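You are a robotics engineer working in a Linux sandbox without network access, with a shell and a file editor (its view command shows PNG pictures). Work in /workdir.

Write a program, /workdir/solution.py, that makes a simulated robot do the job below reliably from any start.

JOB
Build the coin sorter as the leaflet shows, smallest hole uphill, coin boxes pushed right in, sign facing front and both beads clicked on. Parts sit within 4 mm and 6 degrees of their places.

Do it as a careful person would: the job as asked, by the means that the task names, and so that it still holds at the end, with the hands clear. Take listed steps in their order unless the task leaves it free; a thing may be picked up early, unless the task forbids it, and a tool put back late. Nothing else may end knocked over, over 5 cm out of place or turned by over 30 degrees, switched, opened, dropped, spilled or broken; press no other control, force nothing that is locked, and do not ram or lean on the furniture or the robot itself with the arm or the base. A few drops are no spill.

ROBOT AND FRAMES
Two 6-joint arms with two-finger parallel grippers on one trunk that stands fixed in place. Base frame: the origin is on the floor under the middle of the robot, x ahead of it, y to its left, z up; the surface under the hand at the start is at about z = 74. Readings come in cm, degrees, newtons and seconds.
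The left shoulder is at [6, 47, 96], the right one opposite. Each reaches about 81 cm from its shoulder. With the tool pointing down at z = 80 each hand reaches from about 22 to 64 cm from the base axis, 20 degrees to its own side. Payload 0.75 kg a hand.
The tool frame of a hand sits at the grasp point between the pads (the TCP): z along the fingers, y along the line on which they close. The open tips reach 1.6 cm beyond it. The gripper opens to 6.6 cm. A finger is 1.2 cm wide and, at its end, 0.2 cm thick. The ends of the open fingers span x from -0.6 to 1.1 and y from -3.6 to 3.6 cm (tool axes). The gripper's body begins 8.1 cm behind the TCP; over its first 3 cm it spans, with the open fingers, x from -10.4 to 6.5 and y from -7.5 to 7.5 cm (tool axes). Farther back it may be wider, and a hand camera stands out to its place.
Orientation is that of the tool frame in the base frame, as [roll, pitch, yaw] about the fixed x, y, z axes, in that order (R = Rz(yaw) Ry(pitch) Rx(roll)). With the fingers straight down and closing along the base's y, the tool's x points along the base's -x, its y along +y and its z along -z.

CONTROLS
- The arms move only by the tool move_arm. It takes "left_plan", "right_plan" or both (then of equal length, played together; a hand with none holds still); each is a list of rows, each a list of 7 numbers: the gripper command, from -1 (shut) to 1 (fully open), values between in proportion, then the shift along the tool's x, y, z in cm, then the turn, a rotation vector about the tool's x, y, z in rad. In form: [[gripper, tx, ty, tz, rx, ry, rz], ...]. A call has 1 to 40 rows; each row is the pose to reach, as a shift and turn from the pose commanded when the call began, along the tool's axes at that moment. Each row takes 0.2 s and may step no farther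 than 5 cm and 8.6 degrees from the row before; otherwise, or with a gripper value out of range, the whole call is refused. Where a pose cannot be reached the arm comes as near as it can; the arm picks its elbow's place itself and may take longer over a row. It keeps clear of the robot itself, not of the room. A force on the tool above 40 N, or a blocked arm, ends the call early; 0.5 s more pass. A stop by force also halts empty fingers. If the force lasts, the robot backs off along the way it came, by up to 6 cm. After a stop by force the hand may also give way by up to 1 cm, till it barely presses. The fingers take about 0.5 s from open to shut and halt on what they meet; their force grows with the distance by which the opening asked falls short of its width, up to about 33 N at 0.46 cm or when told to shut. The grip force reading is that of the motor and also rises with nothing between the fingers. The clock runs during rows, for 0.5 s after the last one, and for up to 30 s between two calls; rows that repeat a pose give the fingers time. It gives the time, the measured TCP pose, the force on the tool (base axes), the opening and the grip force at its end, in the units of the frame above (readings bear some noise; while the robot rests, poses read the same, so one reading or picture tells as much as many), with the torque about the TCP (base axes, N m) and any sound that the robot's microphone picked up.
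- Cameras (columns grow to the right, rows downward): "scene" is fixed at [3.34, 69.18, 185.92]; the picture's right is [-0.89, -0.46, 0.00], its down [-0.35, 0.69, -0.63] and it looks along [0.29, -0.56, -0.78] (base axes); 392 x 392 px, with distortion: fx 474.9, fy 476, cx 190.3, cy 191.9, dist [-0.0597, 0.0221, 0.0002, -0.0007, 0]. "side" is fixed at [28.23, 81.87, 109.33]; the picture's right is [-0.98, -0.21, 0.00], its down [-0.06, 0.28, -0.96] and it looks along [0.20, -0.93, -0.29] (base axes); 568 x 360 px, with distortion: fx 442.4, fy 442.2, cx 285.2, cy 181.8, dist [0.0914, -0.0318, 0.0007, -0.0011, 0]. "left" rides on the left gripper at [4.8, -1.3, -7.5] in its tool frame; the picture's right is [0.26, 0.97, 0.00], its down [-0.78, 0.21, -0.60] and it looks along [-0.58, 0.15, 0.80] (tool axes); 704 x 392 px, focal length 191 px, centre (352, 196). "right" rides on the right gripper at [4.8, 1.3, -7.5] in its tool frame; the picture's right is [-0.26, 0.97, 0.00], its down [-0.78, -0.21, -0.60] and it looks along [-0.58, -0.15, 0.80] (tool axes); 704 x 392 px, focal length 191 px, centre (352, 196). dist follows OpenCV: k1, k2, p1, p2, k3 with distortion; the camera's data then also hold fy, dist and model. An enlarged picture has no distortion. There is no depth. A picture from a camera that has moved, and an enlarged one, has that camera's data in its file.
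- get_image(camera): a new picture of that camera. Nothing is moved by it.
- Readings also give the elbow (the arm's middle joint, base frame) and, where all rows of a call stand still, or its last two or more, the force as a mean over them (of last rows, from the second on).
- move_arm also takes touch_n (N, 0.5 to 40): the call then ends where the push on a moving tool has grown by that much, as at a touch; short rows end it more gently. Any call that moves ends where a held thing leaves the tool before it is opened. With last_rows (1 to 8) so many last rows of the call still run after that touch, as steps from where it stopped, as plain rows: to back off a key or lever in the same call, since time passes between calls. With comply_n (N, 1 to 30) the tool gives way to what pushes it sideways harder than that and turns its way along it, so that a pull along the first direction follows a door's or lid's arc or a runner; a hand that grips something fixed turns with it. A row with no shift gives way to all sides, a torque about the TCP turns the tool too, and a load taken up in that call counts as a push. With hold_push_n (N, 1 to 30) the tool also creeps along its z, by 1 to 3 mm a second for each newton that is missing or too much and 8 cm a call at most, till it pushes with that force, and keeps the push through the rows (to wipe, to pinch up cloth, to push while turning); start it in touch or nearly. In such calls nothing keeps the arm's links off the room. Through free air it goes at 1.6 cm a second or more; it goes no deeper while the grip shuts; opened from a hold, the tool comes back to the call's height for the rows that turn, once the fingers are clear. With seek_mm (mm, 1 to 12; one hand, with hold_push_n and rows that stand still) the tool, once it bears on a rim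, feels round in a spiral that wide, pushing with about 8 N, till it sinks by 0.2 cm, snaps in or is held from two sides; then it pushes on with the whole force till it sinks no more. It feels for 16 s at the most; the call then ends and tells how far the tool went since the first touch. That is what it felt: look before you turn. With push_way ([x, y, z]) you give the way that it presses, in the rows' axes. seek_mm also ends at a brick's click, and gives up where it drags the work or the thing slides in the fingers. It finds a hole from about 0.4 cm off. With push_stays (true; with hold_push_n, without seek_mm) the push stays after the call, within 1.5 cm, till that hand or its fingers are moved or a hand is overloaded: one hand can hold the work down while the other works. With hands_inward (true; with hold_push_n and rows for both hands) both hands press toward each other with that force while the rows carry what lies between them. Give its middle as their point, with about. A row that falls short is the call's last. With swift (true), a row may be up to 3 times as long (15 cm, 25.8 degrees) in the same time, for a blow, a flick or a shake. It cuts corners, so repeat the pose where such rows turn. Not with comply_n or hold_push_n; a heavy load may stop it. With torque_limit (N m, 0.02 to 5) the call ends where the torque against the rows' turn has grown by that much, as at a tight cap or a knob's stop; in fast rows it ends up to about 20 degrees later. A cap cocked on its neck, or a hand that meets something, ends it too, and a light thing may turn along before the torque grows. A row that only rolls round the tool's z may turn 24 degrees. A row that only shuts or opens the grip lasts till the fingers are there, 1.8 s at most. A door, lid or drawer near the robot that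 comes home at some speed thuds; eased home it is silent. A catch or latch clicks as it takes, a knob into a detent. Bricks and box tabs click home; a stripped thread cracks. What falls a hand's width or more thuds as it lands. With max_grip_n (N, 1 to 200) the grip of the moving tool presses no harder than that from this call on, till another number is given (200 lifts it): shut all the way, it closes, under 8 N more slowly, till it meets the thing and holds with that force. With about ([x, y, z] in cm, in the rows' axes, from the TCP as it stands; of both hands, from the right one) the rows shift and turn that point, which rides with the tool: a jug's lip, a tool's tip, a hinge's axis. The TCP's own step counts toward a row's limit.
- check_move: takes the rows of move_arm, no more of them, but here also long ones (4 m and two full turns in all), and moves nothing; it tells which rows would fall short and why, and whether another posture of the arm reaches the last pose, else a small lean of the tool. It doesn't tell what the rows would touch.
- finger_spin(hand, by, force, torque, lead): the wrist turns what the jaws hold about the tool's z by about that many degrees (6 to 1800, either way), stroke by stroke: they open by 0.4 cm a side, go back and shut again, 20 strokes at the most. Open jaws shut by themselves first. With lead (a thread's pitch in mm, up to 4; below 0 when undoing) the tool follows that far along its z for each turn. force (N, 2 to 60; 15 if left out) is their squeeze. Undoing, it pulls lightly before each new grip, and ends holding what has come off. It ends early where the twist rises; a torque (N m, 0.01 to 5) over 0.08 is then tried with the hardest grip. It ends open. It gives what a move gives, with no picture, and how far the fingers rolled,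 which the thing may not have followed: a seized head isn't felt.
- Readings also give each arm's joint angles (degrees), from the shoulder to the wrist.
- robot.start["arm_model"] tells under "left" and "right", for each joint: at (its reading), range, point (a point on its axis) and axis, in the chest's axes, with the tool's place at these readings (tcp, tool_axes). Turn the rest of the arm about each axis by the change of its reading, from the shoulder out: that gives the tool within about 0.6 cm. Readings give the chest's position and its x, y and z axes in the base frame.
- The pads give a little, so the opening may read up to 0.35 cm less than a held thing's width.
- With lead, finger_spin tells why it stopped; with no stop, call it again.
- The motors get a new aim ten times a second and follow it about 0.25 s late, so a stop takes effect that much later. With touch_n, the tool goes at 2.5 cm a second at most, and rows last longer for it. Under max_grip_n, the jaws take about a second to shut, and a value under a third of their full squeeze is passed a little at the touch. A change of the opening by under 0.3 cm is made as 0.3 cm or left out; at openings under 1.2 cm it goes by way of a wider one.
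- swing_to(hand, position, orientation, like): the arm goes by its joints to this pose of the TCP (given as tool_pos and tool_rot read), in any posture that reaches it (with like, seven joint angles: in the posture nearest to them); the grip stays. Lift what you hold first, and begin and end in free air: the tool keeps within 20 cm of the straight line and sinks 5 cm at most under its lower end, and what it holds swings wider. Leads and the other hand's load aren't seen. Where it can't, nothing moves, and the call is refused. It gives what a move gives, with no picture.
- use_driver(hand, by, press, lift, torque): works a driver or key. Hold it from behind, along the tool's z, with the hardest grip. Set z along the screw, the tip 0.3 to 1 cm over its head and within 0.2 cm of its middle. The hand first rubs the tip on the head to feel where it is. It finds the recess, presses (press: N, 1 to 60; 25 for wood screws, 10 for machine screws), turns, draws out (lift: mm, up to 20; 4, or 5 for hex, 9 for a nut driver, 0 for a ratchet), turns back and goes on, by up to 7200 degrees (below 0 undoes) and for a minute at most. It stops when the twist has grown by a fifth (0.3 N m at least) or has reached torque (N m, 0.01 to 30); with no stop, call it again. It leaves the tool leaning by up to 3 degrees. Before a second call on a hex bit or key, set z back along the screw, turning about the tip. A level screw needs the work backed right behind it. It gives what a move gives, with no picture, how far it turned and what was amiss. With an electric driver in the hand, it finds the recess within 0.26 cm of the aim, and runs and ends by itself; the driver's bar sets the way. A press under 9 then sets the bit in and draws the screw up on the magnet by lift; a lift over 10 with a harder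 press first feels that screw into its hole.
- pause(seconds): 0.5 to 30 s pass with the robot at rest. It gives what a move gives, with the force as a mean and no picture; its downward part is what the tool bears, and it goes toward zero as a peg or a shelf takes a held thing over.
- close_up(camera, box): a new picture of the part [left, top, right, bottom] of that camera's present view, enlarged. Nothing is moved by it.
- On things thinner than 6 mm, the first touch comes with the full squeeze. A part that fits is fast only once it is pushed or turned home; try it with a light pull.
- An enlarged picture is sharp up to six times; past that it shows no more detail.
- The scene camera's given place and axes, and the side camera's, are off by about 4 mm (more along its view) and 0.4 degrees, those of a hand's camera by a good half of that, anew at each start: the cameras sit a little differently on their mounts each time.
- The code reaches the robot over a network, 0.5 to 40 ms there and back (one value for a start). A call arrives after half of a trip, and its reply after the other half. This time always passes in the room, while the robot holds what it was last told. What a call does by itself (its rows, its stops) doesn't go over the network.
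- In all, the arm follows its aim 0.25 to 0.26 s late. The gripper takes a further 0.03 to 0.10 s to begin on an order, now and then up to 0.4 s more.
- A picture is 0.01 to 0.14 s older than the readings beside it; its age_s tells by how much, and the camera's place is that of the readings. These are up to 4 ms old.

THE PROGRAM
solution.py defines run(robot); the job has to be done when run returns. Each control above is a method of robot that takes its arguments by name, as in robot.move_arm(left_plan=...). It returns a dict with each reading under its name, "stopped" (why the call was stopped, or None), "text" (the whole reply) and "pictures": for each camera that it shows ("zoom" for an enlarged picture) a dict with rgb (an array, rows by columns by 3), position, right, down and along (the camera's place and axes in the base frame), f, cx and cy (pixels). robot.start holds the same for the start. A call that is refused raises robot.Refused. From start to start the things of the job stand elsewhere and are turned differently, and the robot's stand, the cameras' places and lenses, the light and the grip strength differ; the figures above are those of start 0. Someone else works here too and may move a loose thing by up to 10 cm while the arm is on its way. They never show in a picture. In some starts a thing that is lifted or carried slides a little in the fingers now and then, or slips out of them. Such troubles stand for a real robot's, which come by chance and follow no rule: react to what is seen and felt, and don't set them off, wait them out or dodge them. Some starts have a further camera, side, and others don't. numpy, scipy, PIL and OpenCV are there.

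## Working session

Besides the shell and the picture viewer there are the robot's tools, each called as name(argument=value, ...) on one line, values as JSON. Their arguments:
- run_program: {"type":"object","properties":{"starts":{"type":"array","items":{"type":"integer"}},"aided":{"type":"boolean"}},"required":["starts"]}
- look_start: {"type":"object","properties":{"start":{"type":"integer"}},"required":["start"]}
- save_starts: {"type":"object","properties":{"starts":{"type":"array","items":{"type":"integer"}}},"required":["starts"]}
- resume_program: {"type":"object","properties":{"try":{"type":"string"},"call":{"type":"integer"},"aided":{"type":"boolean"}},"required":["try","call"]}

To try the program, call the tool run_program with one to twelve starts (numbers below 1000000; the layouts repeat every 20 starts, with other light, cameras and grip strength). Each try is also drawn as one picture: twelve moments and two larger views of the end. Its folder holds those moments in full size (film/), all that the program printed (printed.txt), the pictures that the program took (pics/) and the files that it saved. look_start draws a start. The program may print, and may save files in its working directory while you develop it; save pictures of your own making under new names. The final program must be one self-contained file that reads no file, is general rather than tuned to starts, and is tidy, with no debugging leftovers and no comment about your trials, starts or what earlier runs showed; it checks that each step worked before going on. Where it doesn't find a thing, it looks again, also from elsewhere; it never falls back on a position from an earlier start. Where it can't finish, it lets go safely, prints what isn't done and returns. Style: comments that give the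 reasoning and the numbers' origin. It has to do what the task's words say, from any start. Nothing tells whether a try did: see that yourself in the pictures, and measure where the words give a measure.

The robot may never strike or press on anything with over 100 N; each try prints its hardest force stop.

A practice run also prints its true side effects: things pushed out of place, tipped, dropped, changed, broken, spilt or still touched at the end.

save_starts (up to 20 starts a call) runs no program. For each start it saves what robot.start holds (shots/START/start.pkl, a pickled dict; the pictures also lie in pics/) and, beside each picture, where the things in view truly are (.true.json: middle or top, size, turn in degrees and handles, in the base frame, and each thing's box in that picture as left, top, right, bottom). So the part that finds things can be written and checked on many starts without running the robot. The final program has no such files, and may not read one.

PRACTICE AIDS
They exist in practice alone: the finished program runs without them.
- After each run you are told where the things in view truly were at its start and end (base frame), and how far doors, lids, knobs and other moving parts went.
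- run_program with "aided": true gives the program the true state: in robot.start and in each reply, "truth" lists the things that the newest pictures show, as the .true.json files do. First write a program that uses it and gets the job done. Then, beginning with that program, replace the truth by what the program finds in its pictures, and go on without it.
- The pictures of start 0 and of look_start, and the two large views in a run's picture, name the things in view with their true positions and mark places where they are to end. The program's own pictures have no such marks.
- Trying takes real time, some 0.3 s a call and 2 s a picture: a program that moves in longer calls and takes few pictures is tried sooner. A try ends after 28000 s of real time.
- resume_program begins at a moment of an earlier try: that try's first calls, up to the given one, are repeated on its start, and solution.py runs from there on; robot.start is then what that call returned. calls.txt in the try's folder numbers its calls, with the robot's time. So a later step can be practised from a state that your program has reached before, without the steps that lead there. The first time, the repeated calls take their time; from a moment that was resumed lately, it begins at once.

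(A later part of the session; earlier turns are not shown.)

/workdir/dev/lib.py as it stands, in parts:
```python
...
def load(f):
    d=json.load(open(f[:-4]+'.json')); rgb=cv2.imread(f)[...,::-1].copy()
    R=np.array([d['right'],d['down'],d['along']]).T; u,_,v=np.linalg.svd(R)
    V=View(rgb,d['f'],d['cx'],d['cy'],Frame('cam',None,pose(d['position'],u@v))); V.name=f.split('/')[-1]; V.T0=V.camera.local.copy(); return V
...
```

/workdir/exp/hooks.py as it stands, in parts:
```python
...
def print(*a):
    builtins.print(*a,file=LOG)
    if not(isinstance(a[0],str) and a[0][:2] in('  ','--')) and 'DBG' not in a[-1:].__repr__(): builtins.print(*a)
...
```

```bash
cd /workdir; ls shots | head -30; ls shots/0 shots/0/pics; python3 - <<'E'
import json,glob
for n in range(20):
    th={}
    for f in sorted(glob.glob(f'shots/{n}/**/*.true.json',recursive=True)):
        for t in json.load(open(f))['things']:
            th[t['name']]=t
    if n==0: 
        for k,t in th.items(): print(k,t)
    print(n,' '.join(f"{k[:14]}:{t.get('yaw')}" for k,t in sorted(th.items())))
E
```

```text
0
1
10
11
12
13
14
15
16
17
18
19
2
3
4
5
6
7
8
9
shots/0:
pics
start.pkl

shots/0/pics:
000_left.json
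000_left.png
000_left.true.json
000_right.json
000_right.png
000_right.true.json
000_scene.json
000_scene.png
000_scene.true.json
000_side.json
000_side.png
000_side.true.json
stop wall {'name': 'stop wall', 'centre': [38.4, -37.7, 77.7], 'size': [21.4, 0.6, 6.3], 'yaw': -85.0, 'tilt': 0, 'foot_top_z': [74.6, 80.9], 'box': [341, 149, 344, 186]}
upright rib {'name': 'upright rib', 'centre': [56.0, 28.7, 79.6], 'size': [0.6, 9.2, 10.0], 'yaw': -90.0, 'tilt': 0, 'foot_top_z': [74.6, 84.6], 'box': [141, 231, 208, 294]}
holed ramp {'name': 'holed ramp', 'centre': [32.9, -38.2, 75.6], 'size': [23.6, 3.8, 0.9], 'yaw': -85.0, 'tilt': 0, 'foot_top_z': [75.2, 76.1], 'box': [354, 163, 372, 191]}
side rail {'name': 'side rail', 'centre': [48.9, -36.7, 80.0], 'size': [25.3, 0.6, 10.3], 'yaw': -85.0, 'tilt': 0, 'foot_top_z': [74.9, 85.2], 'box': [299, 145, 309, 174]}
coin slot block {'name': 'coin slot block', 'centre': [33.2, 29.7, 75.6], 'size': [4.4, 6.4, 2.4], 'yaw': 0.0, 'tilt': 0, 'foot_top_z': [74.4, 76.8], 'box': [313, 291, 352, 335]}
coin box {'name': 'coin box', 'centre': [43.7, 27.1, 76.1], 'size': [4.3, 10.8, 3.4], 'yaw': -90.0, 'tilt': 0, 'foot_top_z': [74.4, 77.8], 'box': [221, 269, 300, 313]}
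sign post {'name': 'sign post', 'centre': [59.3, -40.8, 84.1], 'size': [1.6, 1.6, 19.5], 'yaw': -85.0, 'tilt': 0, 'foot_top_z': [74.4, 93.9], 'box': [269, 105, 275, 161]}
0 coin box:-90.0 coin slot bloc:0.0 holed ramp:-85.0 side rail:-85.0 sign post:-85.0 stop wall:-85.0 upright rib:-90.0
1 coin box:-90.0 coin slot bloc:0.0 holed ramp:-93.0 side rail:-93.0 sign post:-93.0 stop wall:-93.0 upright rib:-90.0
2 coin box:-90.0 coin slot bloc:0.0 holed ramp:-90.0 side rail:-90.0 sign post:-90.0 stop wall:-90.0 upright rib:-90.0
3 coin box:-90.0 coin slot bloc:0.0 holed ramp:-90.0 side rail:-90.0 sign post:-90.0 stop wall:-90.0 upright rib:-90.0
4 coin box:-90.0 coin slot bloc:0.0 holed ramp:-90.0 side rail:-90.0 sign post:-90.0 stop wall:-90.0 upright rib:-90.0
5 coin box:-90.0 coin slot bloc:0.0 holed ramp:-87.0 side rail:-87.0 sign post:-87.0 stop wall:-87.0 upright rib:-90.0
6 coin box:-90.0 coin slot bloc:0.0 holed ramp:-90.0 side rail:-90.0 sign post:-90.0 stop wall:-90.0 upright rib:-90.0
7 coin box:-90.0 coin slot bloc:0.0 holed ramp:-90.0 side rail:-90.0 sign post:-90.0 stop wall:-90.0 upright rib:-90.0
8 coin box:-90.0 coin slot bloc:0.0 holed ramp:-90.0 side rail:-90.0 sign post:-90.0 stop wall:-90.0 upright rib:-90.0
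9 coin box:-88.0 coin slot bloc:2.0 holed ramp:-90.0 side rail:-90.0 sign post:-90.0 stop wall:-90.0 upright rib:-88.0
10 coin box:-90.0 coin slot bloc:0.0 holed ramp:-84.0 side rail:-84.0 sign post:-84.0 stop wall:-84.0 upright rib:-90.0
11 coin box:-90.0 coin slot bloc:0.0 holed ramp:-93.0 side rail:-93.0 sign post:-93.0 stop wall:-93.0 upright rib:-90.0
12 coin box:-90.0 coin slot bloc:0.0 holed ramp:-88.0 side rail:-88.0 sign post:-88.0 stop wall:-88.0 upright rib:-90.0
13 coin box:-90.0 coin slot bloc:0.0 holed ramp:-90.0 side rail:-90.0 sign post:-90.0 stop wall:-90.0 upright rib:-90.0
14 coin box:-90.0 coin slot bloc:0.0 holed ramp:-91.0 side rail:-91.0 sign post:-91.0 stop wall:-91.0 upright rib:-90.0
15 coin box:-90.0 coin slot bloc:0.0 holed ramp:-92.0 side rail:-92.0 sign post:-92.0 stop wall:-92.0 upright rib:-90.0
16 coin box:-90.0 coin slot bloc:0.0 holed ramp:-90.0 side rail:-90.0 sign post:-90.0 stop wall:-90.0 upright rib:-90.0
17 coin box:-88.0 coin slot bloc:2.0 holed ramp:-90.0 side rail:-90.0 sign post:-90.0 stop wall:-90.0 upright rib:-88.0
18 coin box:-90.0 coin slot bloc:0.0 holed ramp:-94.0 side rail:-94.0 sign post:-94.0 stop wall:-94.0 upright rib:-90.0
19 coin box:-90.0 coin slot bloc:0.0 holed ramp:-90.0 side rail:-90.0 sign post:-90.0 stop wall:-90.0 upright rib:-90.0
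```

```bash
cd /workdir; python3 - <<'E'
import json,glob
for n in range(20):
    th={}
    for f in sorted(glob.glob(f'shots/{n}/**/*.true.json',recursive=True)):
        for t in json.load(open(f))['things']:
            th[(t['name'],tuple(t['centre']))]=t
    print(n,' '.join(f"{k[0][-5:]}:{t['centre'][0]},{t['centre'][1]}/{t.get('yaw'):.0f}" for k,t in sorted(th.items(), key=lambda kv:(kv[0][0],kv[0][1][1])) if k[0] in('coin box',)), '|', ' '.join(f"{t['size'][2]}/{t['yaw']:.0f}" for k,t in sorted(th.items(), key=lambda kv:(kv[0][0],kv[0][1][1])) if k[0] not in ('coin box',)))
E
ls runs/039_start16 runs/039_start16/pics; ls runs/038_start16 | head -20
```

```text
0 n box:43.7,13.5/-90 n box:43.7,20.3/-90 n box:43.7,27.1/-90 n box:43.7,33.9/-90 | 2.4/0 0.9/-85 10.3/-85 10.3/-85 19.5/-85 19.5/-85 6.3/-85 11.0/-90 12.8/-90 10.1/-90 10.0/-90 11.9/-90
1 n box:53.7,13.5/-90 n box:53.7,20.3/-90 n box:53.7,27.1/-90 n box:53.7,33.9/-90 | 2.4/0 0.9/-93 10.3/-93 10.3/-93 19.5/-93 19.5/-93 6.3/-93 11.0/-90 12.8/-90 10.1/-90 10.0/-90 11.9/-90
2 n box:43.7,13.5/-90 n box:43.7,20.3/-90 n box:43.7,27.1/-90 n box:43.7,33.9/-90 | 2.4/0 0.9/-90 10.3/-90 10.3/-90 19.5/-90 19.5/-90 6.3/-90 11.0/-90 12.8/-90 10.1/-90 10.0/-90 11.9/-90
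3 n box:53.7,13.5/-90 n box:53.7,20.3/-90 n box:53.7,27.1/-90 n box:53.7,33.9/-90 | 2.4/0 0.9/-90 10.3/-90 10.3/-90 19.5/-90 19.5/-90 6.3/-90 11.0/-90 12.8/-90 10.1/-90 10.0/-90 11.9/-90
4 n box:48.7,13.5/-90 n box:48.7,20.3/-90 n box:48.7,27.1/-90 n box:48.7,33.9/-90 | 2.4/0 0.9/-90 10.3/-90 10.3/-90 19.5/-90 19.5/-90 6.3/-90 11.0/-90 12.8/-90 10.1/-90 10.0/-90 11.9/-90
5 n box:38.7,8.5/-90 n box:38.7,15.3/-90 n box:38.7,22.1/-90 n box:38.7,28.9/-90 | 2.4/0 0.9/-87 10.3/-87 10.3/-87 19.5/-87 19.5/-87 6.3/-87 11.0/-90 12.8/-90 10.1/-90 10.0/-90 11.9/-90
6 n box:43.7,13.5/-90 n box:43.7,20.3/-90 n box:43.7,27.1/-90 n box:43.7,33.9/-90 | 2.4/0 0.9/-90 10.3/-90 10.3/-90 19.5/-90 19.5/-90 6.3/-90 11.0/-90 12.8/-90 10.1/-90 10.0/-90 11.9/-90
7 n box:43.7,13.5/-90 n box:43.7,20.3/-90 n box:43.7,27.1/-90 n box:43.7,33.9/-90 | 2.4/0 0.9/-90 10.3/-90 10.3/-90 19.5/-90 19.5/-90 6.3/-90 11.0/-90 12.8/-90 10.1/-90 10.0/-90 11.9/-90
8 n box:48.7,8.5/-90 n box:48.7,15.3/-90 n box:48.7,22.1/-90 n box:48.7,28.9/-90 | 2.4/0 0.9/-90 10.3/-90 10.3/-90 19.5/-90 19.5/-90 6.3/-90 11.0/-90 12.8/-90 10.1/-90 10.0/-90 11.9/-90
9 n box:38.8,3.3/-88 n box:38.6,10.1/-88 n box:38.4,16.9/-88 n box:38.2,23.7/-88 | 2.4/2 0.9/-90 10.3/-90 10.3/-90 19.5/-90 19.5/-90 6.3/-90 11.0/-88 12.8/-88 10.1/-88 10.0/-88 11.9/-88
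10 n box:43.7,8.5/-90 n box:43.7,15.3/-90 n box:43.7,22.1/-90 n box:43.7,28.9/-90 | 2.4/0 0.9/-84 10.3/-84 10.3/-84 19.5/-84 19.5/-84 6.3/-84 11.0/-90 12.8/-90 10.1/-90 10.0/-90 11.9/-90
11 n box:43.7,13.5/-90 n box:43.7,20.3/-90 n box:43.7,27.1/-90 n box:43.7,33.9/-90 | 2.4/0 0.9/-93 10.3/-93 10.3/-93 19.5/-93 19.5/-93 6.3/-93 11.0/-90 12.8/-90 10.1/-90 10.0/-90 11.9/-90
12 n box:38.7,8.5/-90 n box:38.7,15.3/-90 n box:38.7,22.1/-90 n box:38.7,28.9/-90 | 2.4/0 0.9/-88 10.3/-88 10.3/-88 19.5/-88 19.5/-88 6.3/-88 11.0/-90 12.8/-90 10.1/-90 10.0/-90 11.9/-90
13 n box:43.7,13.5/-90 n box:43.7,20.3/-90 n box:43.7,27.1/-90 n box:43.7,33.9/-90 | 2.4/0 0.9/-90 10.3/-90 10.3/-90 19.5/-90 19.5/-90 6.3/-90 11.0/-90 12.8/-90 10.1/-90 10.0/-90 11.9/-90
14 n box:38.7,13.5/-90 n box:38.7,20.3/-90 n box:38.7,27.1/-90 n box:38.7,33.9/-90 | 2.4/0 0.9/-91 10.3/-91 10.3/-91 19.5/-91 19.5/-91 6.3/-91 11.0/-90 12.8/-90 10.1/-90 10.0/-90 11.9/-90
15 n box:48.7,8.5/-90 n box:48.7,15.3/-90 n box:48.7,22.1/-90 n box:48.7,28.9/-90 | 2.4/0 0.9/-92 10.3/-92 10.3/-92 19.5/-92 19.5/-92 6.3/-92 11.0/-90 12.8/-90 10.1/-90 10.0/-90 11.9/-90
16 n box:53.1,12.6/91 n box:53.7,20.3/-90 n box:53.7,27.1/-90 n box:53.7,33.9/-90 | 2.4/0 0.9/-90 10.3/-90 10.3/-90 19.5/-90 19.5/-90 6.3/-90 11.0/-90 12.8/-90 10.1/-90 10.0/-90 11.9/-90
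17 n box:43.3,13.3/-88 n box:43.0,20.1/-88 n box:42.8,26.9/-88 n box:42.5,33.7/-88 | 2.4/2 0.9/-90 10.3/-90 10.3/-90 19.5/-90 19.5/-90 6.3/-90 11.0/-88 12.8/-88 10.1/-88 10.0/-88 11.9/-88
18 n box:43.7,8.5/-90 n box:43.7,15.3/-90 n box:43.7,22.1/-90 n box:43.7,28.9/-90 | 2.4/0 0.9/-94 10.3/-94 10.3/-94 19.5/-94 19.5/-94 6.3/-94 11.0/-90 12.8/-90 10.1/-90 10.0/-90 11.9/-90
19 n box:53.7,13.5/-90 n box:53.7,20.3/-90 n box:53.7,27.1/-90 n box:53.7,33.9/-90 | 2.4/0 0.9/-90 10.3/-90 10.3/-90 19.5/-90 19.5/-90 6.3/-90 11.0/-90 12.8/-90 10.1/-90 10.0/-90 11.9/-90
runs/039_start16:
pics

runs/039_start16/pics:
000_left.json
000_left.png
000_right.json
000_right.png
000_scene.json
000_scene.png
000_side.json
000_side.png
calls.txt
film
film.png
fit000.pkl
fit001.pkl
fit002.pkl
fit003.pkl
fit005.pkl
fit007.pkl
fit008.pkl
fit010.pkl
fit012.pkl
fit014.pkl
fit015.pkl
fit017.pkl
fit020.pkl
fit023.pkl
fit026.pkl
fit027.pkl
fit031.pkl
```

View /workdir/runs/039_start16/pics/000_scene.png

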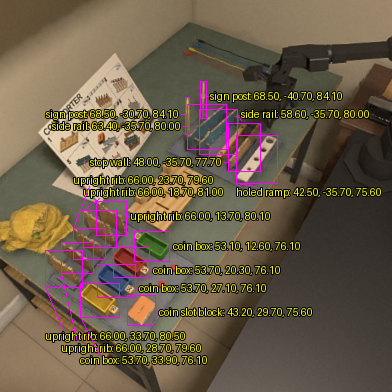

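```bash
cd /workdir; python3 - <<'E'
from PIL import Image
import glob
ims=[Image.open(f) for f in sorted(glob.glob('shots/16/pics/000_*.png'))]
print([(f,) for f in sorted(glob.glob('shots/16/pics/000_*.png'))])
s=Image.open('shots/16/pics/000_scene.png').crop((40,180,220,340)).resize((900,800),Image.LANCZOS)
l=Image.open('shots/16/pics/000_left.png').rotate(180)
W=Image.new('RGB',(1610,800))
W.paste(s,(0,0)); W.paste(l,(905,0))
try: W.paste(Image.open('shots/16/pics/000_side.png'),(905,400))
except Exception as e: print(e)
W.save('pics/a.png')
E
cat src/20_shapes.py | sed -n 1,153p
```

```text
[('shots/16/pics/000_left.png',), ('shots/16/pics/000_right.png',), ('shots/16/pics/000_scene.png',), ('shots/16/pics/000_side.png',)]
# --------------------------------------------------------------------------------------
# The kit, as the leaflet names it. Its sizes are measured from enlarged pictures of the parts.
# On the board, x points to the back, y to the left (uphill), and z starts at its top face.
# --------------------------------------------------------------------------------------

TABLE = 74.0                  # height of the table, from the robot's description
CARD = 0.6                    # wall, ribs and rails are cut from card this thick
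SLOT = 0.68                   # width of the slots and notches that take it
TAB = 1.27                    # length of the tabs
PITCH = 5.2                   # from rib to rib
TILT = 10.0                   # slope of the ramp in degrees
SLOPE = np.tan(TILT * DEG)
NOTCH = 1.8                   # depth of the notches in ribs and rails
BOARD = 1.65                  # height of the board's top face; the board is 1.4 thick
WALL_X, RAIL_X, POST_X, POST_Y = 5.05, 2.9, 6.9, 7.5
SEAT_Y, SEAT_Z = 10.6, 5.82   # the block's seat on a rail, from the top of the rail's middle notch
COLLAR, POST_LENGTH, SIGN_HEIGHT = 13.78, 19.5, 4.4
PEG = 0.8                     # length of the thinner peg at a post's top, which takes the bead
BEAD_HEIGHT = 1.8
FLOOR = 0.4                   # of the trays


def rib_y(k):
    return (2 - k) * PITCH


def rib_top(k):
    return 9.72 + SLOPE * rib_y(k)


def mirrored(half):
    return half + [(-u, v) for u, v in half[::-1]]


def tab_outline(middle, length):
    a, b = around(middle, length)
    return [(a, 0), (a, 0.5 - TAB), (a + 0.3, -TAB), (b - 0.3, -TAB), (b, 0.5 - TAB), (b, 0)]


def board_shape():
    slots = [rectangle(around(0, 5.1), around(rib_y(k), SLOT)) for k in range(5)]
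    slots += [rectangle(around(WALL_X, SLOT), around(y, 3.1)) for y in (-5, 5)]
    shape = Shape().block((-6, 8.2), (-12.5, 12.5), (-1.4, 0), "wood", holes=slots)
    for y in (-POST_Y, POST_Y):
        shape.block(around(POST_X, 2.2), around(y, 2.2), (0, 3.4), "wood", holes=[circle(POST_X, y, 0.43, 12)])
    return shape.done()


def wall_shape():
    outline = tab_outline(-5, 3) + tab_outline(5, 3) + [(10.7, 0), (10.7, 5.03), (-10.7, 5.03), (-10.7, 0)]
    return Shape().prism(outline, "x", *around(0, CARD), "card", "flute").done()


def rib_shape(k):
    """Rib k from the left. Four have a bed for the ramp between two lugs; the last has a raised stop instead."""
    top, (inner, outer) = rib_top(k), around(RAIL_X, SLOT)
    half = [(4.6, 0), (4.6, top), (outer + 0.2, top), (outer, top - 0.3), (outer, top - NOTCH), (inner, top - NOTCH),
            (inner, top - 0.3), (inner - 0.2, top)]
    half += [(2.1, top), (1.96, top - 0.3), (1.96, top - 1)] if k < 4 else [(2.0, top), (1.6, top + 0.82)]
    outline = tab_outline(0, 5) + mirrored(half)
    return Shape().prism([(z, x) for x, z in outline], "y", *around(0, CARD), "card", "flute").done()


def ramp_shape():
    holes = [circle(0, 6.25 - 5.27 * k, 0.79 + 0.22 * k) for k in range(4)]
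    return Shape().block((-1.9, 1.9), (-11.8, 11.8), (0, 0.9), "white", "flute", holes=holes).done()


def rail_shape():
    """The origin is at the top of the middle notch."""
    def lower(y, lift=0.0):
        return y, SLOPE * y - NOTCH + lift

    outline = [lower(-11.8, 6.02), lower(6.2, 6.02), (7.4, 6.52), (8.23, 6.52), (8.33, SEAT_Z), (12.86, SEAT_Z),
               (12.97, 6.52), (13.5, 6.52), lower(13.5)]
    for y in map(rib_y, range(5)):
        outline += [lower(y + 0.66), lower(y + 0.36, 0.47), (y + 0.36, SLOPE * y), (y - 0.36, SLOPE * y),
                    lower(y - 0.36, 0.47), lower(y - 0.66)]
    return Shape().prism(outline + [lower(-11.8)], "x", *around(0, CARD), "teal", "flute").done()


def block_shape():
    slot = rectangle((-1.58, 1.58), (-0.18, 0.18))
    shape = Shape().block((-3.2, 3.2), (-2.2, 2.2), (0.6, 2.4), "orange", "flute", holes=[slot])
    return shape.block((-2.5, 2.5), (-2.2, 2.2), (0, 0.6), "flute").done()


def box_shape():
    hollow = rectangle((-4.0, 4.2), (-1.85, 1.85))
    shape = Shape().block((-4.3, 4.5), (-2.15, 2.15), (0.15, 3.4), "paint", holes=[hollow], inner="paint")
    shape.block((-4.3, 4.5), (-2.15, 2.15), (0, 0.15), "paint")
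    return shape.block((-6.3, -4.3), (-0.89, 0.89), (0.85, 2.6), "wood").done()


def post_shape():
    profile = [(0.26, 0), (0.4, 0.3), (0.4, COLLAR - 1), (0.8, COLLAR - 1), (0.8, COLLAR), (0.4, COLLAR),
               (0.4, POST_LENGTH - PEG), (0.25, POST_LENGTH - PEG + 0.01), (0.25, 19.1), (0.1, POST_LENGTH)]
    return Shape().turned(profile, "wood", 16).done()


def sign_shape():
    holes = [circle(0, y, 0.49, 12) for y in (-POST_Y, POST_Y)]
    return Shape().block((-0.8, 0.8), (-9.5, 9.5), (0, SIGN_HEIGHT), "wood", holes=holes).done()


def bead_shape():
    return Shape().turned([(0.9, 0), (0.9, 1.5), (0.8, 1.71), (0.6, BEAD_HEIGHT)], "paint").done()


def tray_shape(x, holders):
    inside = (x[0] + 0.4, x[1] - 0.4), (-13.6, 13.6)
    shape = Shape().block(x, (-14, 14), (0, 0.7), "tray", holes=[rectangle(*inside)], inner="tray")
    shape.bounds.clear()   # the rim's box would fill the tray, and the rim is too low to be in the way
    shape.block(*inside, (0, FLOOR), "tray", seen=False)
    for x, y, top in holders:
        shape.block(x, y, (FLOOR, top), "tray")
    return shape.done()


def left_tray_shape():
    return tray_shape((-16.35, 16.35), [(around(11, 7), around(0, 24), 0.6 + TAB)])


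def right_tray_shape():
    return tray_shape((-9, 23.5), [(around(0, 2), around(0, 16), 0.6 + TAB),
                                   (around(13, 9), around(-11.25, CARD), 4.6), (around(13, 9), around(9.55, CARD), 7.7),
                                   (around(20.5, 2.2), around(-5, 2.2), 3.8), (around(20.5, 2.2), around(5, 2.2), 3.8)])


def finger_shape(side):
    """In tool axes, from the finger's inner face. The tapered end is exact; the rest is a little too large."""
    def own(points):
        return (np.array(points) * [1, side, 1])[::side]

    shape = Shape().loft(own([(-2.03, 0.5, -3.6), (1.87, 0.46, -3.6), (1.87, 2.56, -3.6), (-2.03, 2.36, -3.6)]),
                         own([(-0.12, -0.045, 1.6), (0.88, -0.045, 1.6), (0.88, 0.1, 1.6), (-0.12, 0.1, 1.6)]), "finger")
    for outline in ([(1.9, -3.3), (2.6, -4.0), (2.85, -4.9), (2.6, -5.7), (2.1, -6.1)],
                    [(-2.1, -3.4), (1.9, -3.4), (-3, -6), (2.1, -6), (-3, -9), (2.1, -9)]):
        shape.hull(own([(x, y, z) for x, z in outline for y in (0.4, 2.7)]), "finger")
    return shape.done()


def hand_shape(camera_y):
    """The gripper's body in tool axes: the bar that the fingers run on, the wrist, the camera and the far bracket."""
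    shape = Shape().block((-4, 3.5), (-7.5, 7.5), (-11, -8.1), "arm", seen=False)
    shape.block((-3.2, 3.2), (-4, 4), (-23, -11), "arm", seen=False)
    shape.block((3.9, 6.5), around(camera_y, 2.6), (-10.3, -7), "arm", seen=False)
    bracket = [(-10.9, -10.7), (-12, -13.2), (-7.5, -15.2), (-3, -14.5), (-3, -12.6)]
    return shape.hull(np.array([(x, y, z) for x, z in bracket for y in (-2.3, 2.3)]), "arm").done()


def plain_block(x, y, z):
    return Shape().block(x, y, z, "arm", seen=False).done()
```

View /workdir/pics/a.png

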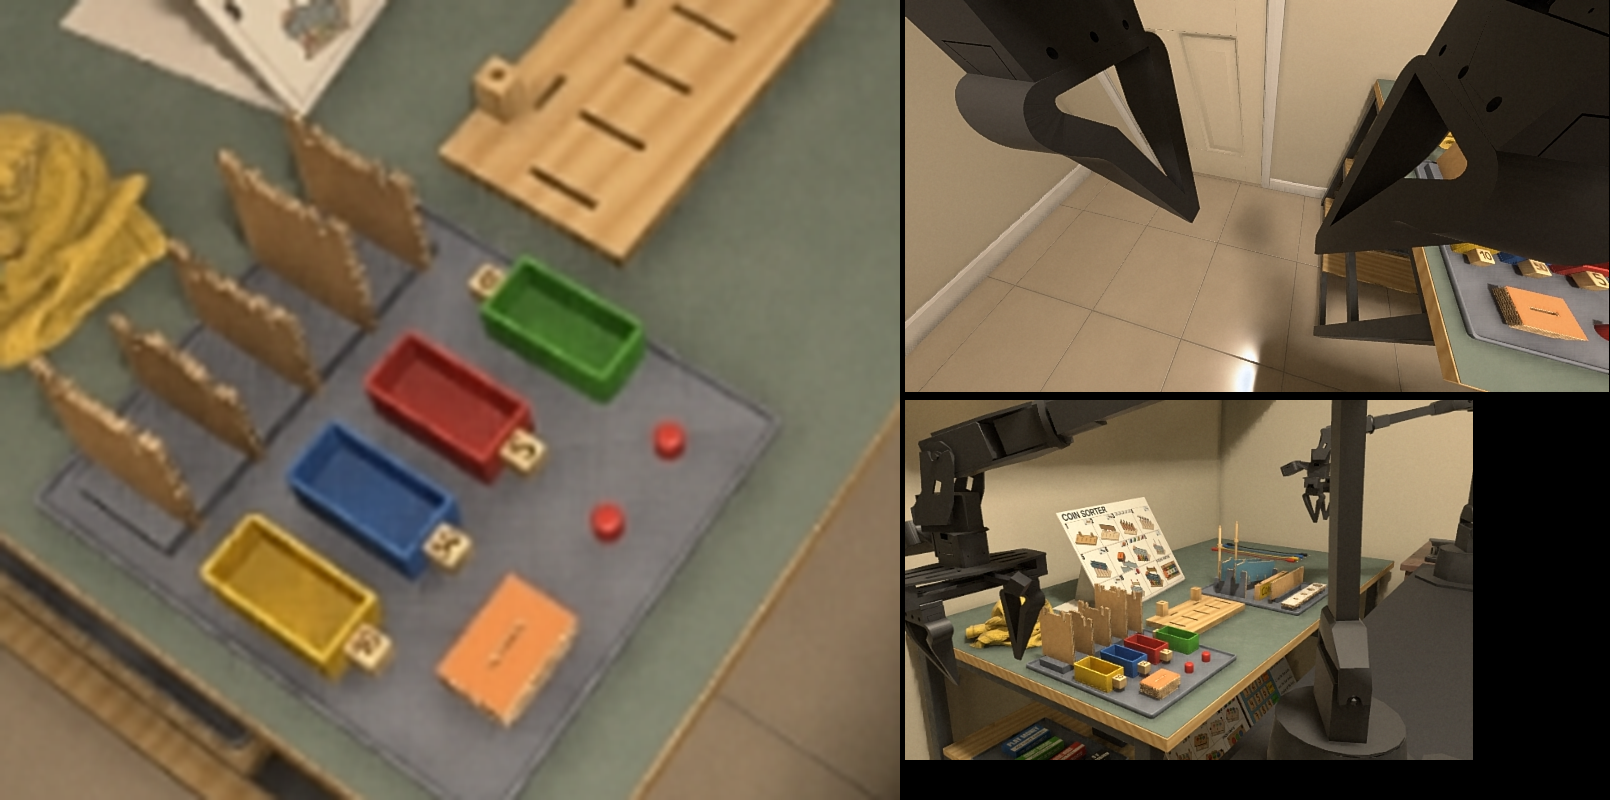

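```bash
cd /workdir; cat src/30_vision.py
```

```text
# --------------------------------------------------------------------------------------
# Seeing: a tree of frames carries shapes and cameras; the free ones are moved until the
# shapes' edges lie on the edges in the pictures.
# --------------------------------------------------------------------------------------


# Brightness and two colour differences of log RGB, scaled so that both kinds of step count alike.
OPPONENT = np.array([[1 / 3, 1 / 3, 1 / 3], [1, -1, 0], [0.577, 0.577, -1.155]], np.float32)
HUES = {"red": 5, "yellow": 42, "green": 100, "blue": 216}   # of the paints, in degrees, measured in pictures
RANDOM = np.random.default_rng(0)


class Frame:
    """A pose relative to a parent frame, perhaps with a shape."""

    def __init__(self, name, parent=None, local=None, shape=None):
        self.name, self.parent, self.shape = name, parent, shape
        self.local = np.eye(4) if local is None else local.copy()

    def world(self):
        return self.local if self.parent is None else self.parent.world() @ self.local

    def chain(self):
        return [self] + (self.parent.chain() if self.parent else [])

    def put(self, world_pose):
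        self.local = world_pose.copy() if self.parent is None else inv(self.parent.world()) @ world_pose

    def attach(self, parent):
        here = self.world()
        self.parent = parent
        self.put(here)


def slack(cm, degrees):
    """Standard deviations of a pose along and about its own axes; each argument is one number or three."""
    return np.r_[np.broadcast_to(cm, 3), np.broadcast_to(degrees, 3) * DEG] + 1e-5


class View:
    """One picture, with the frame of the camera that took it (x right, y down, z ahead)."""

    NEAR = 0.8   # nothing nearer to the lens than this is drawn

    def __init__(self, rgb, f, cx, cy, camera):
        self.rgb, self.f, self.camera = rgb, f, camera
        self.centre = np.array([cx, cy]) - 0.5   # pixel centres lie at half numbers
        self.height, self.width = rgb.shape[:2]
        self.colour = cv2.GaussianBlur(rgb.astype(np.float32), (0, 0), 0.6)
        self.maps = {}

    def project(self, points):
        return self.centre + self.f * points[..., :2] / np.maximum(points[..., 2:], 1e-3)

    def pixel_of(self, world_points):
        return self.project(apply(inv(self.camera.world()), world_points))

    def rays(self, pixels):
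        return np.concatenate([(pixels - self.centre) / self.f, np.ones(pixels.shape[:-1] + (1,))], -1)

    def inside(self, pixels, margin=0):
        return np.all((pixels >= margin) & (pixels <= [self.width - 1 - margin, self.height - 1 - margin]), -1)

    def sample(self, image, pixels):
        flat = pixels.reshape(len(pixels), -1, 2).astype(np.float32)
        values = cv2.remap(image, flat[..., 0], flat[..., 1], cv2.INTER_LINEAR, borderMode=cv2.BORDER_REPLICATE)
        return values.reshape(pixels.shape[:-1] + image.shape[2:])

    def clipped(self, loop):
        if loop[:, 2].min() >= self.NEAR:
            return loop
        out = []
        for a, b in zip(loop, np.roll(loop, -1, axis=0)):
            if a[2] >= self.NEAR:
                out.append(a)
            if (a[2] >= self.NEAR) != (b[2] >= self.NEAR):
                out.append(a + (b - a) * (self.NEAR - a[2]) / (b[2] - a[2]))
        return np.array(out).reshape(-1, 3)

    def render(self, frames):
        """Notes for each pixel the nearest face (0: none), and for each face its plane, material and owner."""
        self.face_at = np.zeros((self.height, self.width), np.int32)
        nearness = np.zeros((self.height, self.width), np.float32)
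        planes, self.face_material, self.face_owner = [np.zeros(3)], ["none"], [None]
        u = ((np.arange(self.width) - self.centre[0]) / self.f).astype(np.float32)
        v = ((np.arange(self.height) - self.centre[1]) / self.f).astype(np.float32)
        to_camera = inv(self.camera.world())
        for frame in frames:
            shape, T = frame.shape, to_camera @ frame.world()
            points, normals = apply(T, shape.points), shape.normals @ T[:3, :3].T
            pixels, in_front = self.project(points), points[:, 2].min() >= self.NEAR
            if points[:, 2].max() < self.NEAR or in_front and (
                    np.any(pixels.max(0) < 0) or np.any(pixels.min(0) > [self.width, self.height])):
                continue
            offsets = np.sum(normals * apply(T, shape.anchors), 1)
            for k in np.flatnonzero(offsets < -1e-3):
                loops, material = shape.faces[k]
                loops = [pixels[loop] if in_front else self.project(self.clipped(points[loop])) for loop in loops]
                if len(loops[0]) < 3:
                    continue
                x0, y0 = np.maximum(loops[0].min(0), 0).astype(int)
                x1, y1 = np.minimum(loops[0].max(0) + 2, [self.width, self.height]).astype(int)
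                if x1 <= x0 or y1 <= y0:
                    continue
                mask = np.zeros((y1 - y0, x1 - x0), np.uint8)
                cv2.fillPoly(mask, [np.rint((p - [x0, y0]) * 16).astype(np.int32) for p in loops if len(p)], 1, 8, 4)
                a, b, c = plane = normals[k] / offsets[k]
                near = np.float32(a) * u[x0:x1] + (np.float32(b) * v[y0:y1, None] + np.float32(c))
                np.minimum(near, 1 / max(points[shape.faces[k][0][0], 2].min(), self.NEAR), out=near)
                wins = (mask > 0) & (near > nearness[y0:y1, x0:x1])
                nearness[y0:y1, x0:x1][wins] = near[wins]
                self.face_at[y0:y1, x0:x1][wins] = len(planes)
                planes.append(plane)
                self.face_material.append(material)
                self.face_owner.append(frame)
        self.face_plane, self.face_material = np.array(planes), np.array(self.face_material)

    def faces_at(self, pixels):
        x, y = np.rint(pixels).astype(int).T
        return self.face_at[np.clip(y, 0, self.height - 1), np.clip(x, 0, self.width - 1)]

    def paint_of(self, frame):
        """The name of the colour that the picture has where render() drew a frame's painted faces, or None."""
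        painted = np.array([owner is frame for owner in self.face_owner]) & (self.face_material == "paint")
        pixels = self.rgb[painted[self.face_at]]
        if len(pixels) < 30:
            return None
        hue, saturation, _ = colorsys.rgb_to_hsv(*np.median(pixels, 0))
        nearest = max(HUES, key=lambda name: np.cos((360 * hue - HUES[name]) * DEG))
        return nearest if saturation > 0.3 else None   # the grey trays stay under 0.25, the paints over 0.4

    def edge_points(self, frame, spacing=4.0):
        """Points on the visible edges of a frame's shape, after render()."""
        shape, T = frame.shape, inv(self.camera.world()) @ frame.world()
        facing = np.sum((shape.normals @ T[:3, :3].T) * apply(T, shape.anchors), 1) < 0
        front = facing[shape.edge_faces].sum(1)
        edges = np.flatnonzero((front == 1) | (front == 2) & shape.edge_sharp)
        ends = apply(T, shape.points)[shape.edge_ends[edges]]
        keep = ends[:, :, 2].min(1) > self.NEAR
        edges, ends = edges[keep], ends[keep]
        span = np.diff(self.project(ends), axis=1)[:, 0]
        length = norm(span, axis=1)
        counts = np.minimum(length / spacing + edges * 0.618 % 1, 150).astype(int)   # short edges take turns
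        which = np.repeat(np.arange(len(edges)), counts)
        along = (np.arange(len(which)) - np.repeat(np.cumsum(counts) - counts, counts) + 0.5) / counts[which]
        depth = ends[which, :, 2]
        along = along * depth[:, 0] / (along * depth[:, 0] + (1 - along) * depth[:, 1])
        points = ends[which, 0] + along[:, None] * (ends[which, 1] - ends[which, 0])
        pixels = self.project(points)
        tangent = span[which] / length[which, None]
        normal = tangent @ np.array([[0.0, 1.0], [-1.0, 0.0]])
        keep = self.inside(pixels, 3) & (points[:, 2] > 3.5)   # nearer to the lens, a hair's breadth is many pixels
        # A point is dropped where a face on either side of it lies in front of it.
        rays, sides = self.rays(pixels), []
        depth = points[:, 2] - np.where(shape.edge_sharp[edges[which]], 0.12, 0.6)
        for step in (-1.6 * normal, 1.6 * normal, -2.5 * tangent, 2.5 * tangent):
            sides.append(self.faces_at(pixels + step))
            keep &= np.sum(self.face_plane[sides[-1]] * rays, 1) * depth < 1
        unit = self.face_plane / np.maximum(norm(self.face_plane, axis=1, keepdims=True), 1e-9)
        materials = self.face_material[np.stack(sides[:2], 1)]
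        alike = materials[:, 0] == materials[:, 1]
        keep &= ~alike | (np.sum(unit[sides[0]] * unit[sides[1]], 1) < 0.9)
        keep &= np.any(materials != "dark", 1) & np.any(materials != "none", 1)
        return Edges(frame, apply(inv(T), points[keep]), normal[keep], materials[keep],
                     np.where(alike, 0.4, 1.0)[keep], edges[which][keep], along[keep])

    def edge_candidates(self, edges, reach):
        """Looks across each edge point for steps of colour. Gives the places (px) and strengths of the best four."""
        pixels = self.pixel_of(apply(edges.frame.world(), edges.points))
        steps = np.arange(-reach - 3, reach + 4.0)
        tangent = edges.normal @ np.array([[0.0, -1.0], [1.0, 0.0]])
        spots = (pixels[:, None, None] + steps[:, None, None] * edges.normal[:, None, None]
                 + np.array([-1.5, 0, 1.5])[:, None] * tangent[:, None, None])
        plain = self.sample(self.colour, spots).mean(2)
        profile = np.log(plain + 25)
        strength = norm((plain[:, 2:] - plain[:, :-2]) @ OPPONENT.T, axis=2)
        before, here, after = strength[:, 1:-3], strength[:, 2:-2], strength[:, 3:-1]
        peak = (here > before) & (here >= after)
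        offsets = steps[3:-3] + np.clip(0.5 * (before - after) / np.minimum(before - 2 * here + after, -1e-6), -.5, .5)
        # Steps of under 0.04 in the logarithm are grain; from 0.25 on a step counts in full.
        contrast = norm((profile[:, 4:-2] - profile[:, 2:-4]) @ OPPONENT.T, axis=2)
        quality = peak * np.clip((contrast - 0.04) / 0.2, 0, 1) ** 0.7
        best = np.argsort(-quality, 1)[:, :4]
        across = np.sum(pixels * edges.normal, 1)[:, None]
        return across + np.take_along_axis(offsets, best, 1), np.take_along_axis(quality, best, 1)

    def edge_maps(self, spread):
        """For eight directions, how clear an edge lies within spread px of each pixel; nearer ones count more."""
        if not self.maps:
            logs = np.log(self.colour + 25)
            logs = cv2.transform(logs, OPPONENT)
            gx, gy = (cv2.Sobel(logs, cv2.CV_32F, *d, scale=0.25) for d in ((1, 0), (0, 1)))
            xx, xy, yy = (cv2.GaussianBlur((a * b).sum(2), (3, 3), 0.6) for a, b in ((gx, gx), (gx, gy), (gy, gy)))
            angle = 0.5 * np.arctan2(2 * xy, xx - yy)
            clear = np.clip((np.sqrt(np.sqrt((xx - yy) ** 2 + 4 * xy ** 2)) - 0.05) / 0.2, 0, 1)
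            self.maps[0] = np.array([clear * np.maximum(np.cos(2 * (angle - np.float32(k * np.pi / 8))), 0) ** 4
                                     for k in range(8)])
        if spread not in self.maps:
            disc = cv2.getStructuringElement(cv2.MORPH_ELLIPSE, (2 * (spread // 2) + 1,) * 2)
            near = np.array([cv2.GaussianBlur(cv2.dilate(m, disc), (0, 0), spread / 2.5) for m in self.maps[0]])
            # In clutter every direction answers; that proves nothing.
            self.maps[spread] = near - 0.7 * near.mean(0)
        return self.maps[spread]


class Edges:
    """Edge points of one frame in one view: place in the frame, direction across, material on both sides."""

    def __init__(self, frame, points, normal, materials, weight, index, along):
        self.frame, self.points, self.normal, self.materials, self.weight = frame, points, normal, materials, weight
        self.index, self.along = index, along


def pose_jacobian(frame, world_points):
    """How world points move when the frame is shifted along and turned about its own axes."""
    T = frame.world()
    R = T[:3, :3]
    J = np.empty((len(world_points), 3, 6))
    J[:, :, :3] = R
    for k in range(3):
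        J[:, :, 3 + k] = np.cross(R[:, k], world_points - T[:3, 3])
    return J


class Fit:
    """Fits free frames to pictures.

    sights: (view, frames that are drawn in it, those of them whose edges count).
    free: {frame: slack}; each is held by that much to its present pose, or to the one given in centres.
    """

    def __init__(self, sights, free, centres=None):
        self.sights, self.free = sights, list(free)
        self.prior = [(centres or {}).get(frame, frame.local).copy() for frame in self.free]
        self.stiffness = 1 / np.concatenate([free[frame] for frame in self.free]) ** 2
        self.groups, self.covariance, self.support = [], None, {}

    def draw(self):
        self.groups = []
        for view, drawn, counted in self.sights:
            view.render(drawn)
            for frame in counted:
                edges = view.edge_points(frame)
                if len(edges.points):
                    self.groups.append((view, edges))

    def departure(self):
        return np.concatenate([to_twist(inv(T) @ frame.local) for T, frame in zip(self.prior, self.free)])

    def surprise(self):
        """The sum of squares of how far the free frames have moved, in units of their slack."""
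        return self.stiffness @ self.departure() ** 2

    def linearised(self, view, edges):
        """Where the edge points lie across their edges (px), and how that changes with the free frames."""
        points = apply(edges.frame.world(), edges.points)
        C = view.camera.world()
        seen = apply(inv(C), points)
        across = np.sum(view.project(seen) * edges.normal, 1)
        slope = np.c_[edges.normal, -np.sum(edges.normal * seen[:, :2], 1) / seen[:, 2]] * view.f / seen[:, 2:]
        slope = slope @ C[:3, :3].T
        J = np.zeros((len(points), 6 * len(self.free)))
        moves_thing, moves_camera = edges.frame.chain(), view.camera.chain()
        for k, frame in enumerate(self.free):
            sign = (frame in moves_thing) - (frame in moves_camera)
            if sign:
                J[:, 6 * k:6 * k + 6] = sign * np.einsum("ni,nij->nj", slope, pose_jacobian(frame, points))
        return across, J

    def settle(self, reach, widths):
        """Finds edges within reach px, then pulls the frames to them, heeding ever nearer ones only."""
        found = [view.edge_candidates(edges, reach) for view, edges in self.groups]
        for width in widths:
            H, g = np.diag(self.stiffness), -self.stiffness * self.departure()
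            self.support = {}
            for (view, edges), (places, quality) in zip(self.groups, found):
                across, J = self.linearised(view, edges)
                gaps = places - across[:, None]
                belief = quality * np.exp(-0.5 * (gaps / width) ** 2)
                share = belief / (belief.sum(1, keepdims=True) + 0.15)
                # Neighbouring points err together, so about four of them count as one measurement.
                weight = edges.weight / (4 * max(width, 0.7) ** 2)
                H += J.T @ (J * (weight * share.sum(1))[:, None])
                g += J.T @ (weight * np.sum(share * gaps, 1))
                hits = np.max(quality * np.exp(-0.5 * (gaps / 1.2) ** 2), 1)
                self.support[view, edges.frame] = np.array([edges.weight @ hits, edges.weight.sum()])
            self.covariance = inv(H)
            step = self.covariance @ g
            for k, frame in enumerate(self.free):
                frame.local = frame.local @ from_twist(step[6 * k:6 * k + 6])

    def refine(self, reach=6):
        self.draw()
        self.settle(reach, np.geomspace(reach / 2, 1.5, 6))
        self.draw()
        self.settle(3, (1.3, 1.0, 0.8, 0.7, 0.7))
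        return self

    def guesses(self, frames, count=2500, keep=3):
        """Samples poses of some free frames within their slack and narrows in on the best few."""
        self.draw()
        columns = np.concatenate([6 * self.free.index(f) + np.arange(6) for f in frames])
        sigma = self.stiffness[columns] ** -0.5
        total = sum(len(edges.points) for _, edges in self.groups)
        if not total:
            return []
        probes = []
        for view, edges in self.groups:
            pick = RANDOM.random(len(edges.points)) < 350 / total
            if pick.any():
                bins = np.rint(np.arctan2(edges.normal[pick, 1], edges.normal[pick, 0]) * 8 / np.pi).astype(int) % 8
                probes.append((view, edges.frame, edges.points[pick], bins, edges.weight[pick]))

        def poses(frame, moved):
            local = moved.get(frame, frame.local[None])
            return local if frame.parent is None else poses(frame.parent, moved) @ local

        def locals_at(twists):
            moved = {}
            for k, frame in enumerate(frames):
                step = np.tile(np.eye(4), (len(twists), 1, 1))
                step[:, :3, :3] = Rotation.from_rotvec(twists[:, 6 * k + 3:6 * k + 6]).as_matrix()
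                step[:, :3, 3] = twists[:, 6 * k:6 * k + 3]
                moved[frame] = frame.local @ step
            return moved

        def pixels_at(twists):
            moved = locals_at(twists)
            for view, frame, points, bins, weight in probes:
                T = (inv(poses(view.camera, moved)) @ poses(frame, moved)).astype(np.float32)
                seen = points.astype(np.float32) @ T[:, :3, :3].transpose(0, 2, 1) + T[:, None, :3, 3]
                yield view, np.broadcast_to(view.project(seen), (len(twists), len(points), 2)), bins, weight

        def scores(twists, spread):
            value = 0
            for view, pixels, bins, weight in pixels_at(twists):
                x, y = np.clip(pixels + 0.5, 0, [view.width - 1, view.height - 1]).astype(int).transpose(2, 0, 1)
                value = value + (view.edge_maps(spread)[bins, y, x] * view.inside(pixels, 1)) @ weight
            return value / min(total, 350) - 0.002 * np.sum((twists / sigma) ** 2, 1)

        # How far the picture moves with each coordinate: steps are then scaled to move it by a given amount.
        unit = np.concatenate([p for _, p, _, _ in pixels_at(np.r_[[0 * sigma], np.diag(sigma * 0.01)])], 1)
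        motion = (unit[1:] - unit[0]).reshape(len(sigma), -1) * 100
        metric = motion @ motion.T / unit.shape[1]

        def best_distinct(twists, value, apart, number):
            chosen = []
            for k in np.argsort(-value)[:600]:
                gaps = (twists[chosen] - twists[k]) / sigma
                if np.all(np.sum(gaps @ metric * gaps, 1) > apart ** 2):
                    chosen.append(k)
                    if len(chosen) == number:
                        break
            return twists[chosen]

        # The farther the picture may be off, the more blurred are the edges that the first samples are scored on.
        off = np.sqrt(np.trace(metric))
        rounds = (21, 11, 5) if off > 35 else (11, 5, 3) if off > 12 else (5, 3)
        twists = RANDOM.standard_normal((count, len(sigma))) * sigma * 1.2
        twists[0] = 0
        value = scores(twists, rounds[0])
        for spread in (rounds[0], *rounds, rounds[-1]):
            leaders = best_distinct(twists, value, spread, 12)
            root = np.linalg.cholesky(inv(np.eye(len(sigma)) * 2 + metric / (0.45 * spread) ** 2))
            twists = np.repeat(leaders, 60, 0)
            twists += RANDOM.standard_normal(twists.shape) @ root.T * sigma * (np.arange(len(twists)) % 60 > 0)[:, None]
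            value = scores(twists, spread)
        leaders = best_distinct(twists, value, 4, keep)
        moved = locals_at(leaders)
        return [{frame: moved[frame][k] for frame in frames} for k in range(len(leaders))]

    def search(self, frames, plausible=lambda: True, **how):
        """Refines from where things are and from the best guesses, and keeps what the pictures bear out best."""
        start, best = [frame.local.copy() for frame in self.free], None
        for guess in [{}] + self.guesses(frames, **how):
            for frame, local in zip(self.free, start):
                frame.local = guess.get(frame, local).copy()
            share, total = self.refine().agreement()
            merit = plausible(), (share - 0.25) * total - self.surprise()
            if best is None or merit > best[0]:
                best = merit, [frame.local.copy() for frame in self.free], self.support, self.covariance
        _, found, self.support, self.covariance = best
        for frame, local in zip(self.free, found):
            frame.local = local
        self.draw()
        return self

    def undo(self):
        for frame, local in zip(self.free, self.prior):
            frame.local = local.copy()

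    def agreement(self, frames=None, view=None):
        """The share (0..1) of the expected edges that the pictures show, and how many points were expected."""
        hits, total = sum((counts for (v, f), counts in self.support.items()
                           if (frames is None or f in frames) and view in (None, v)), np.zeros(2))
        return hits / max(total, 1), total
```

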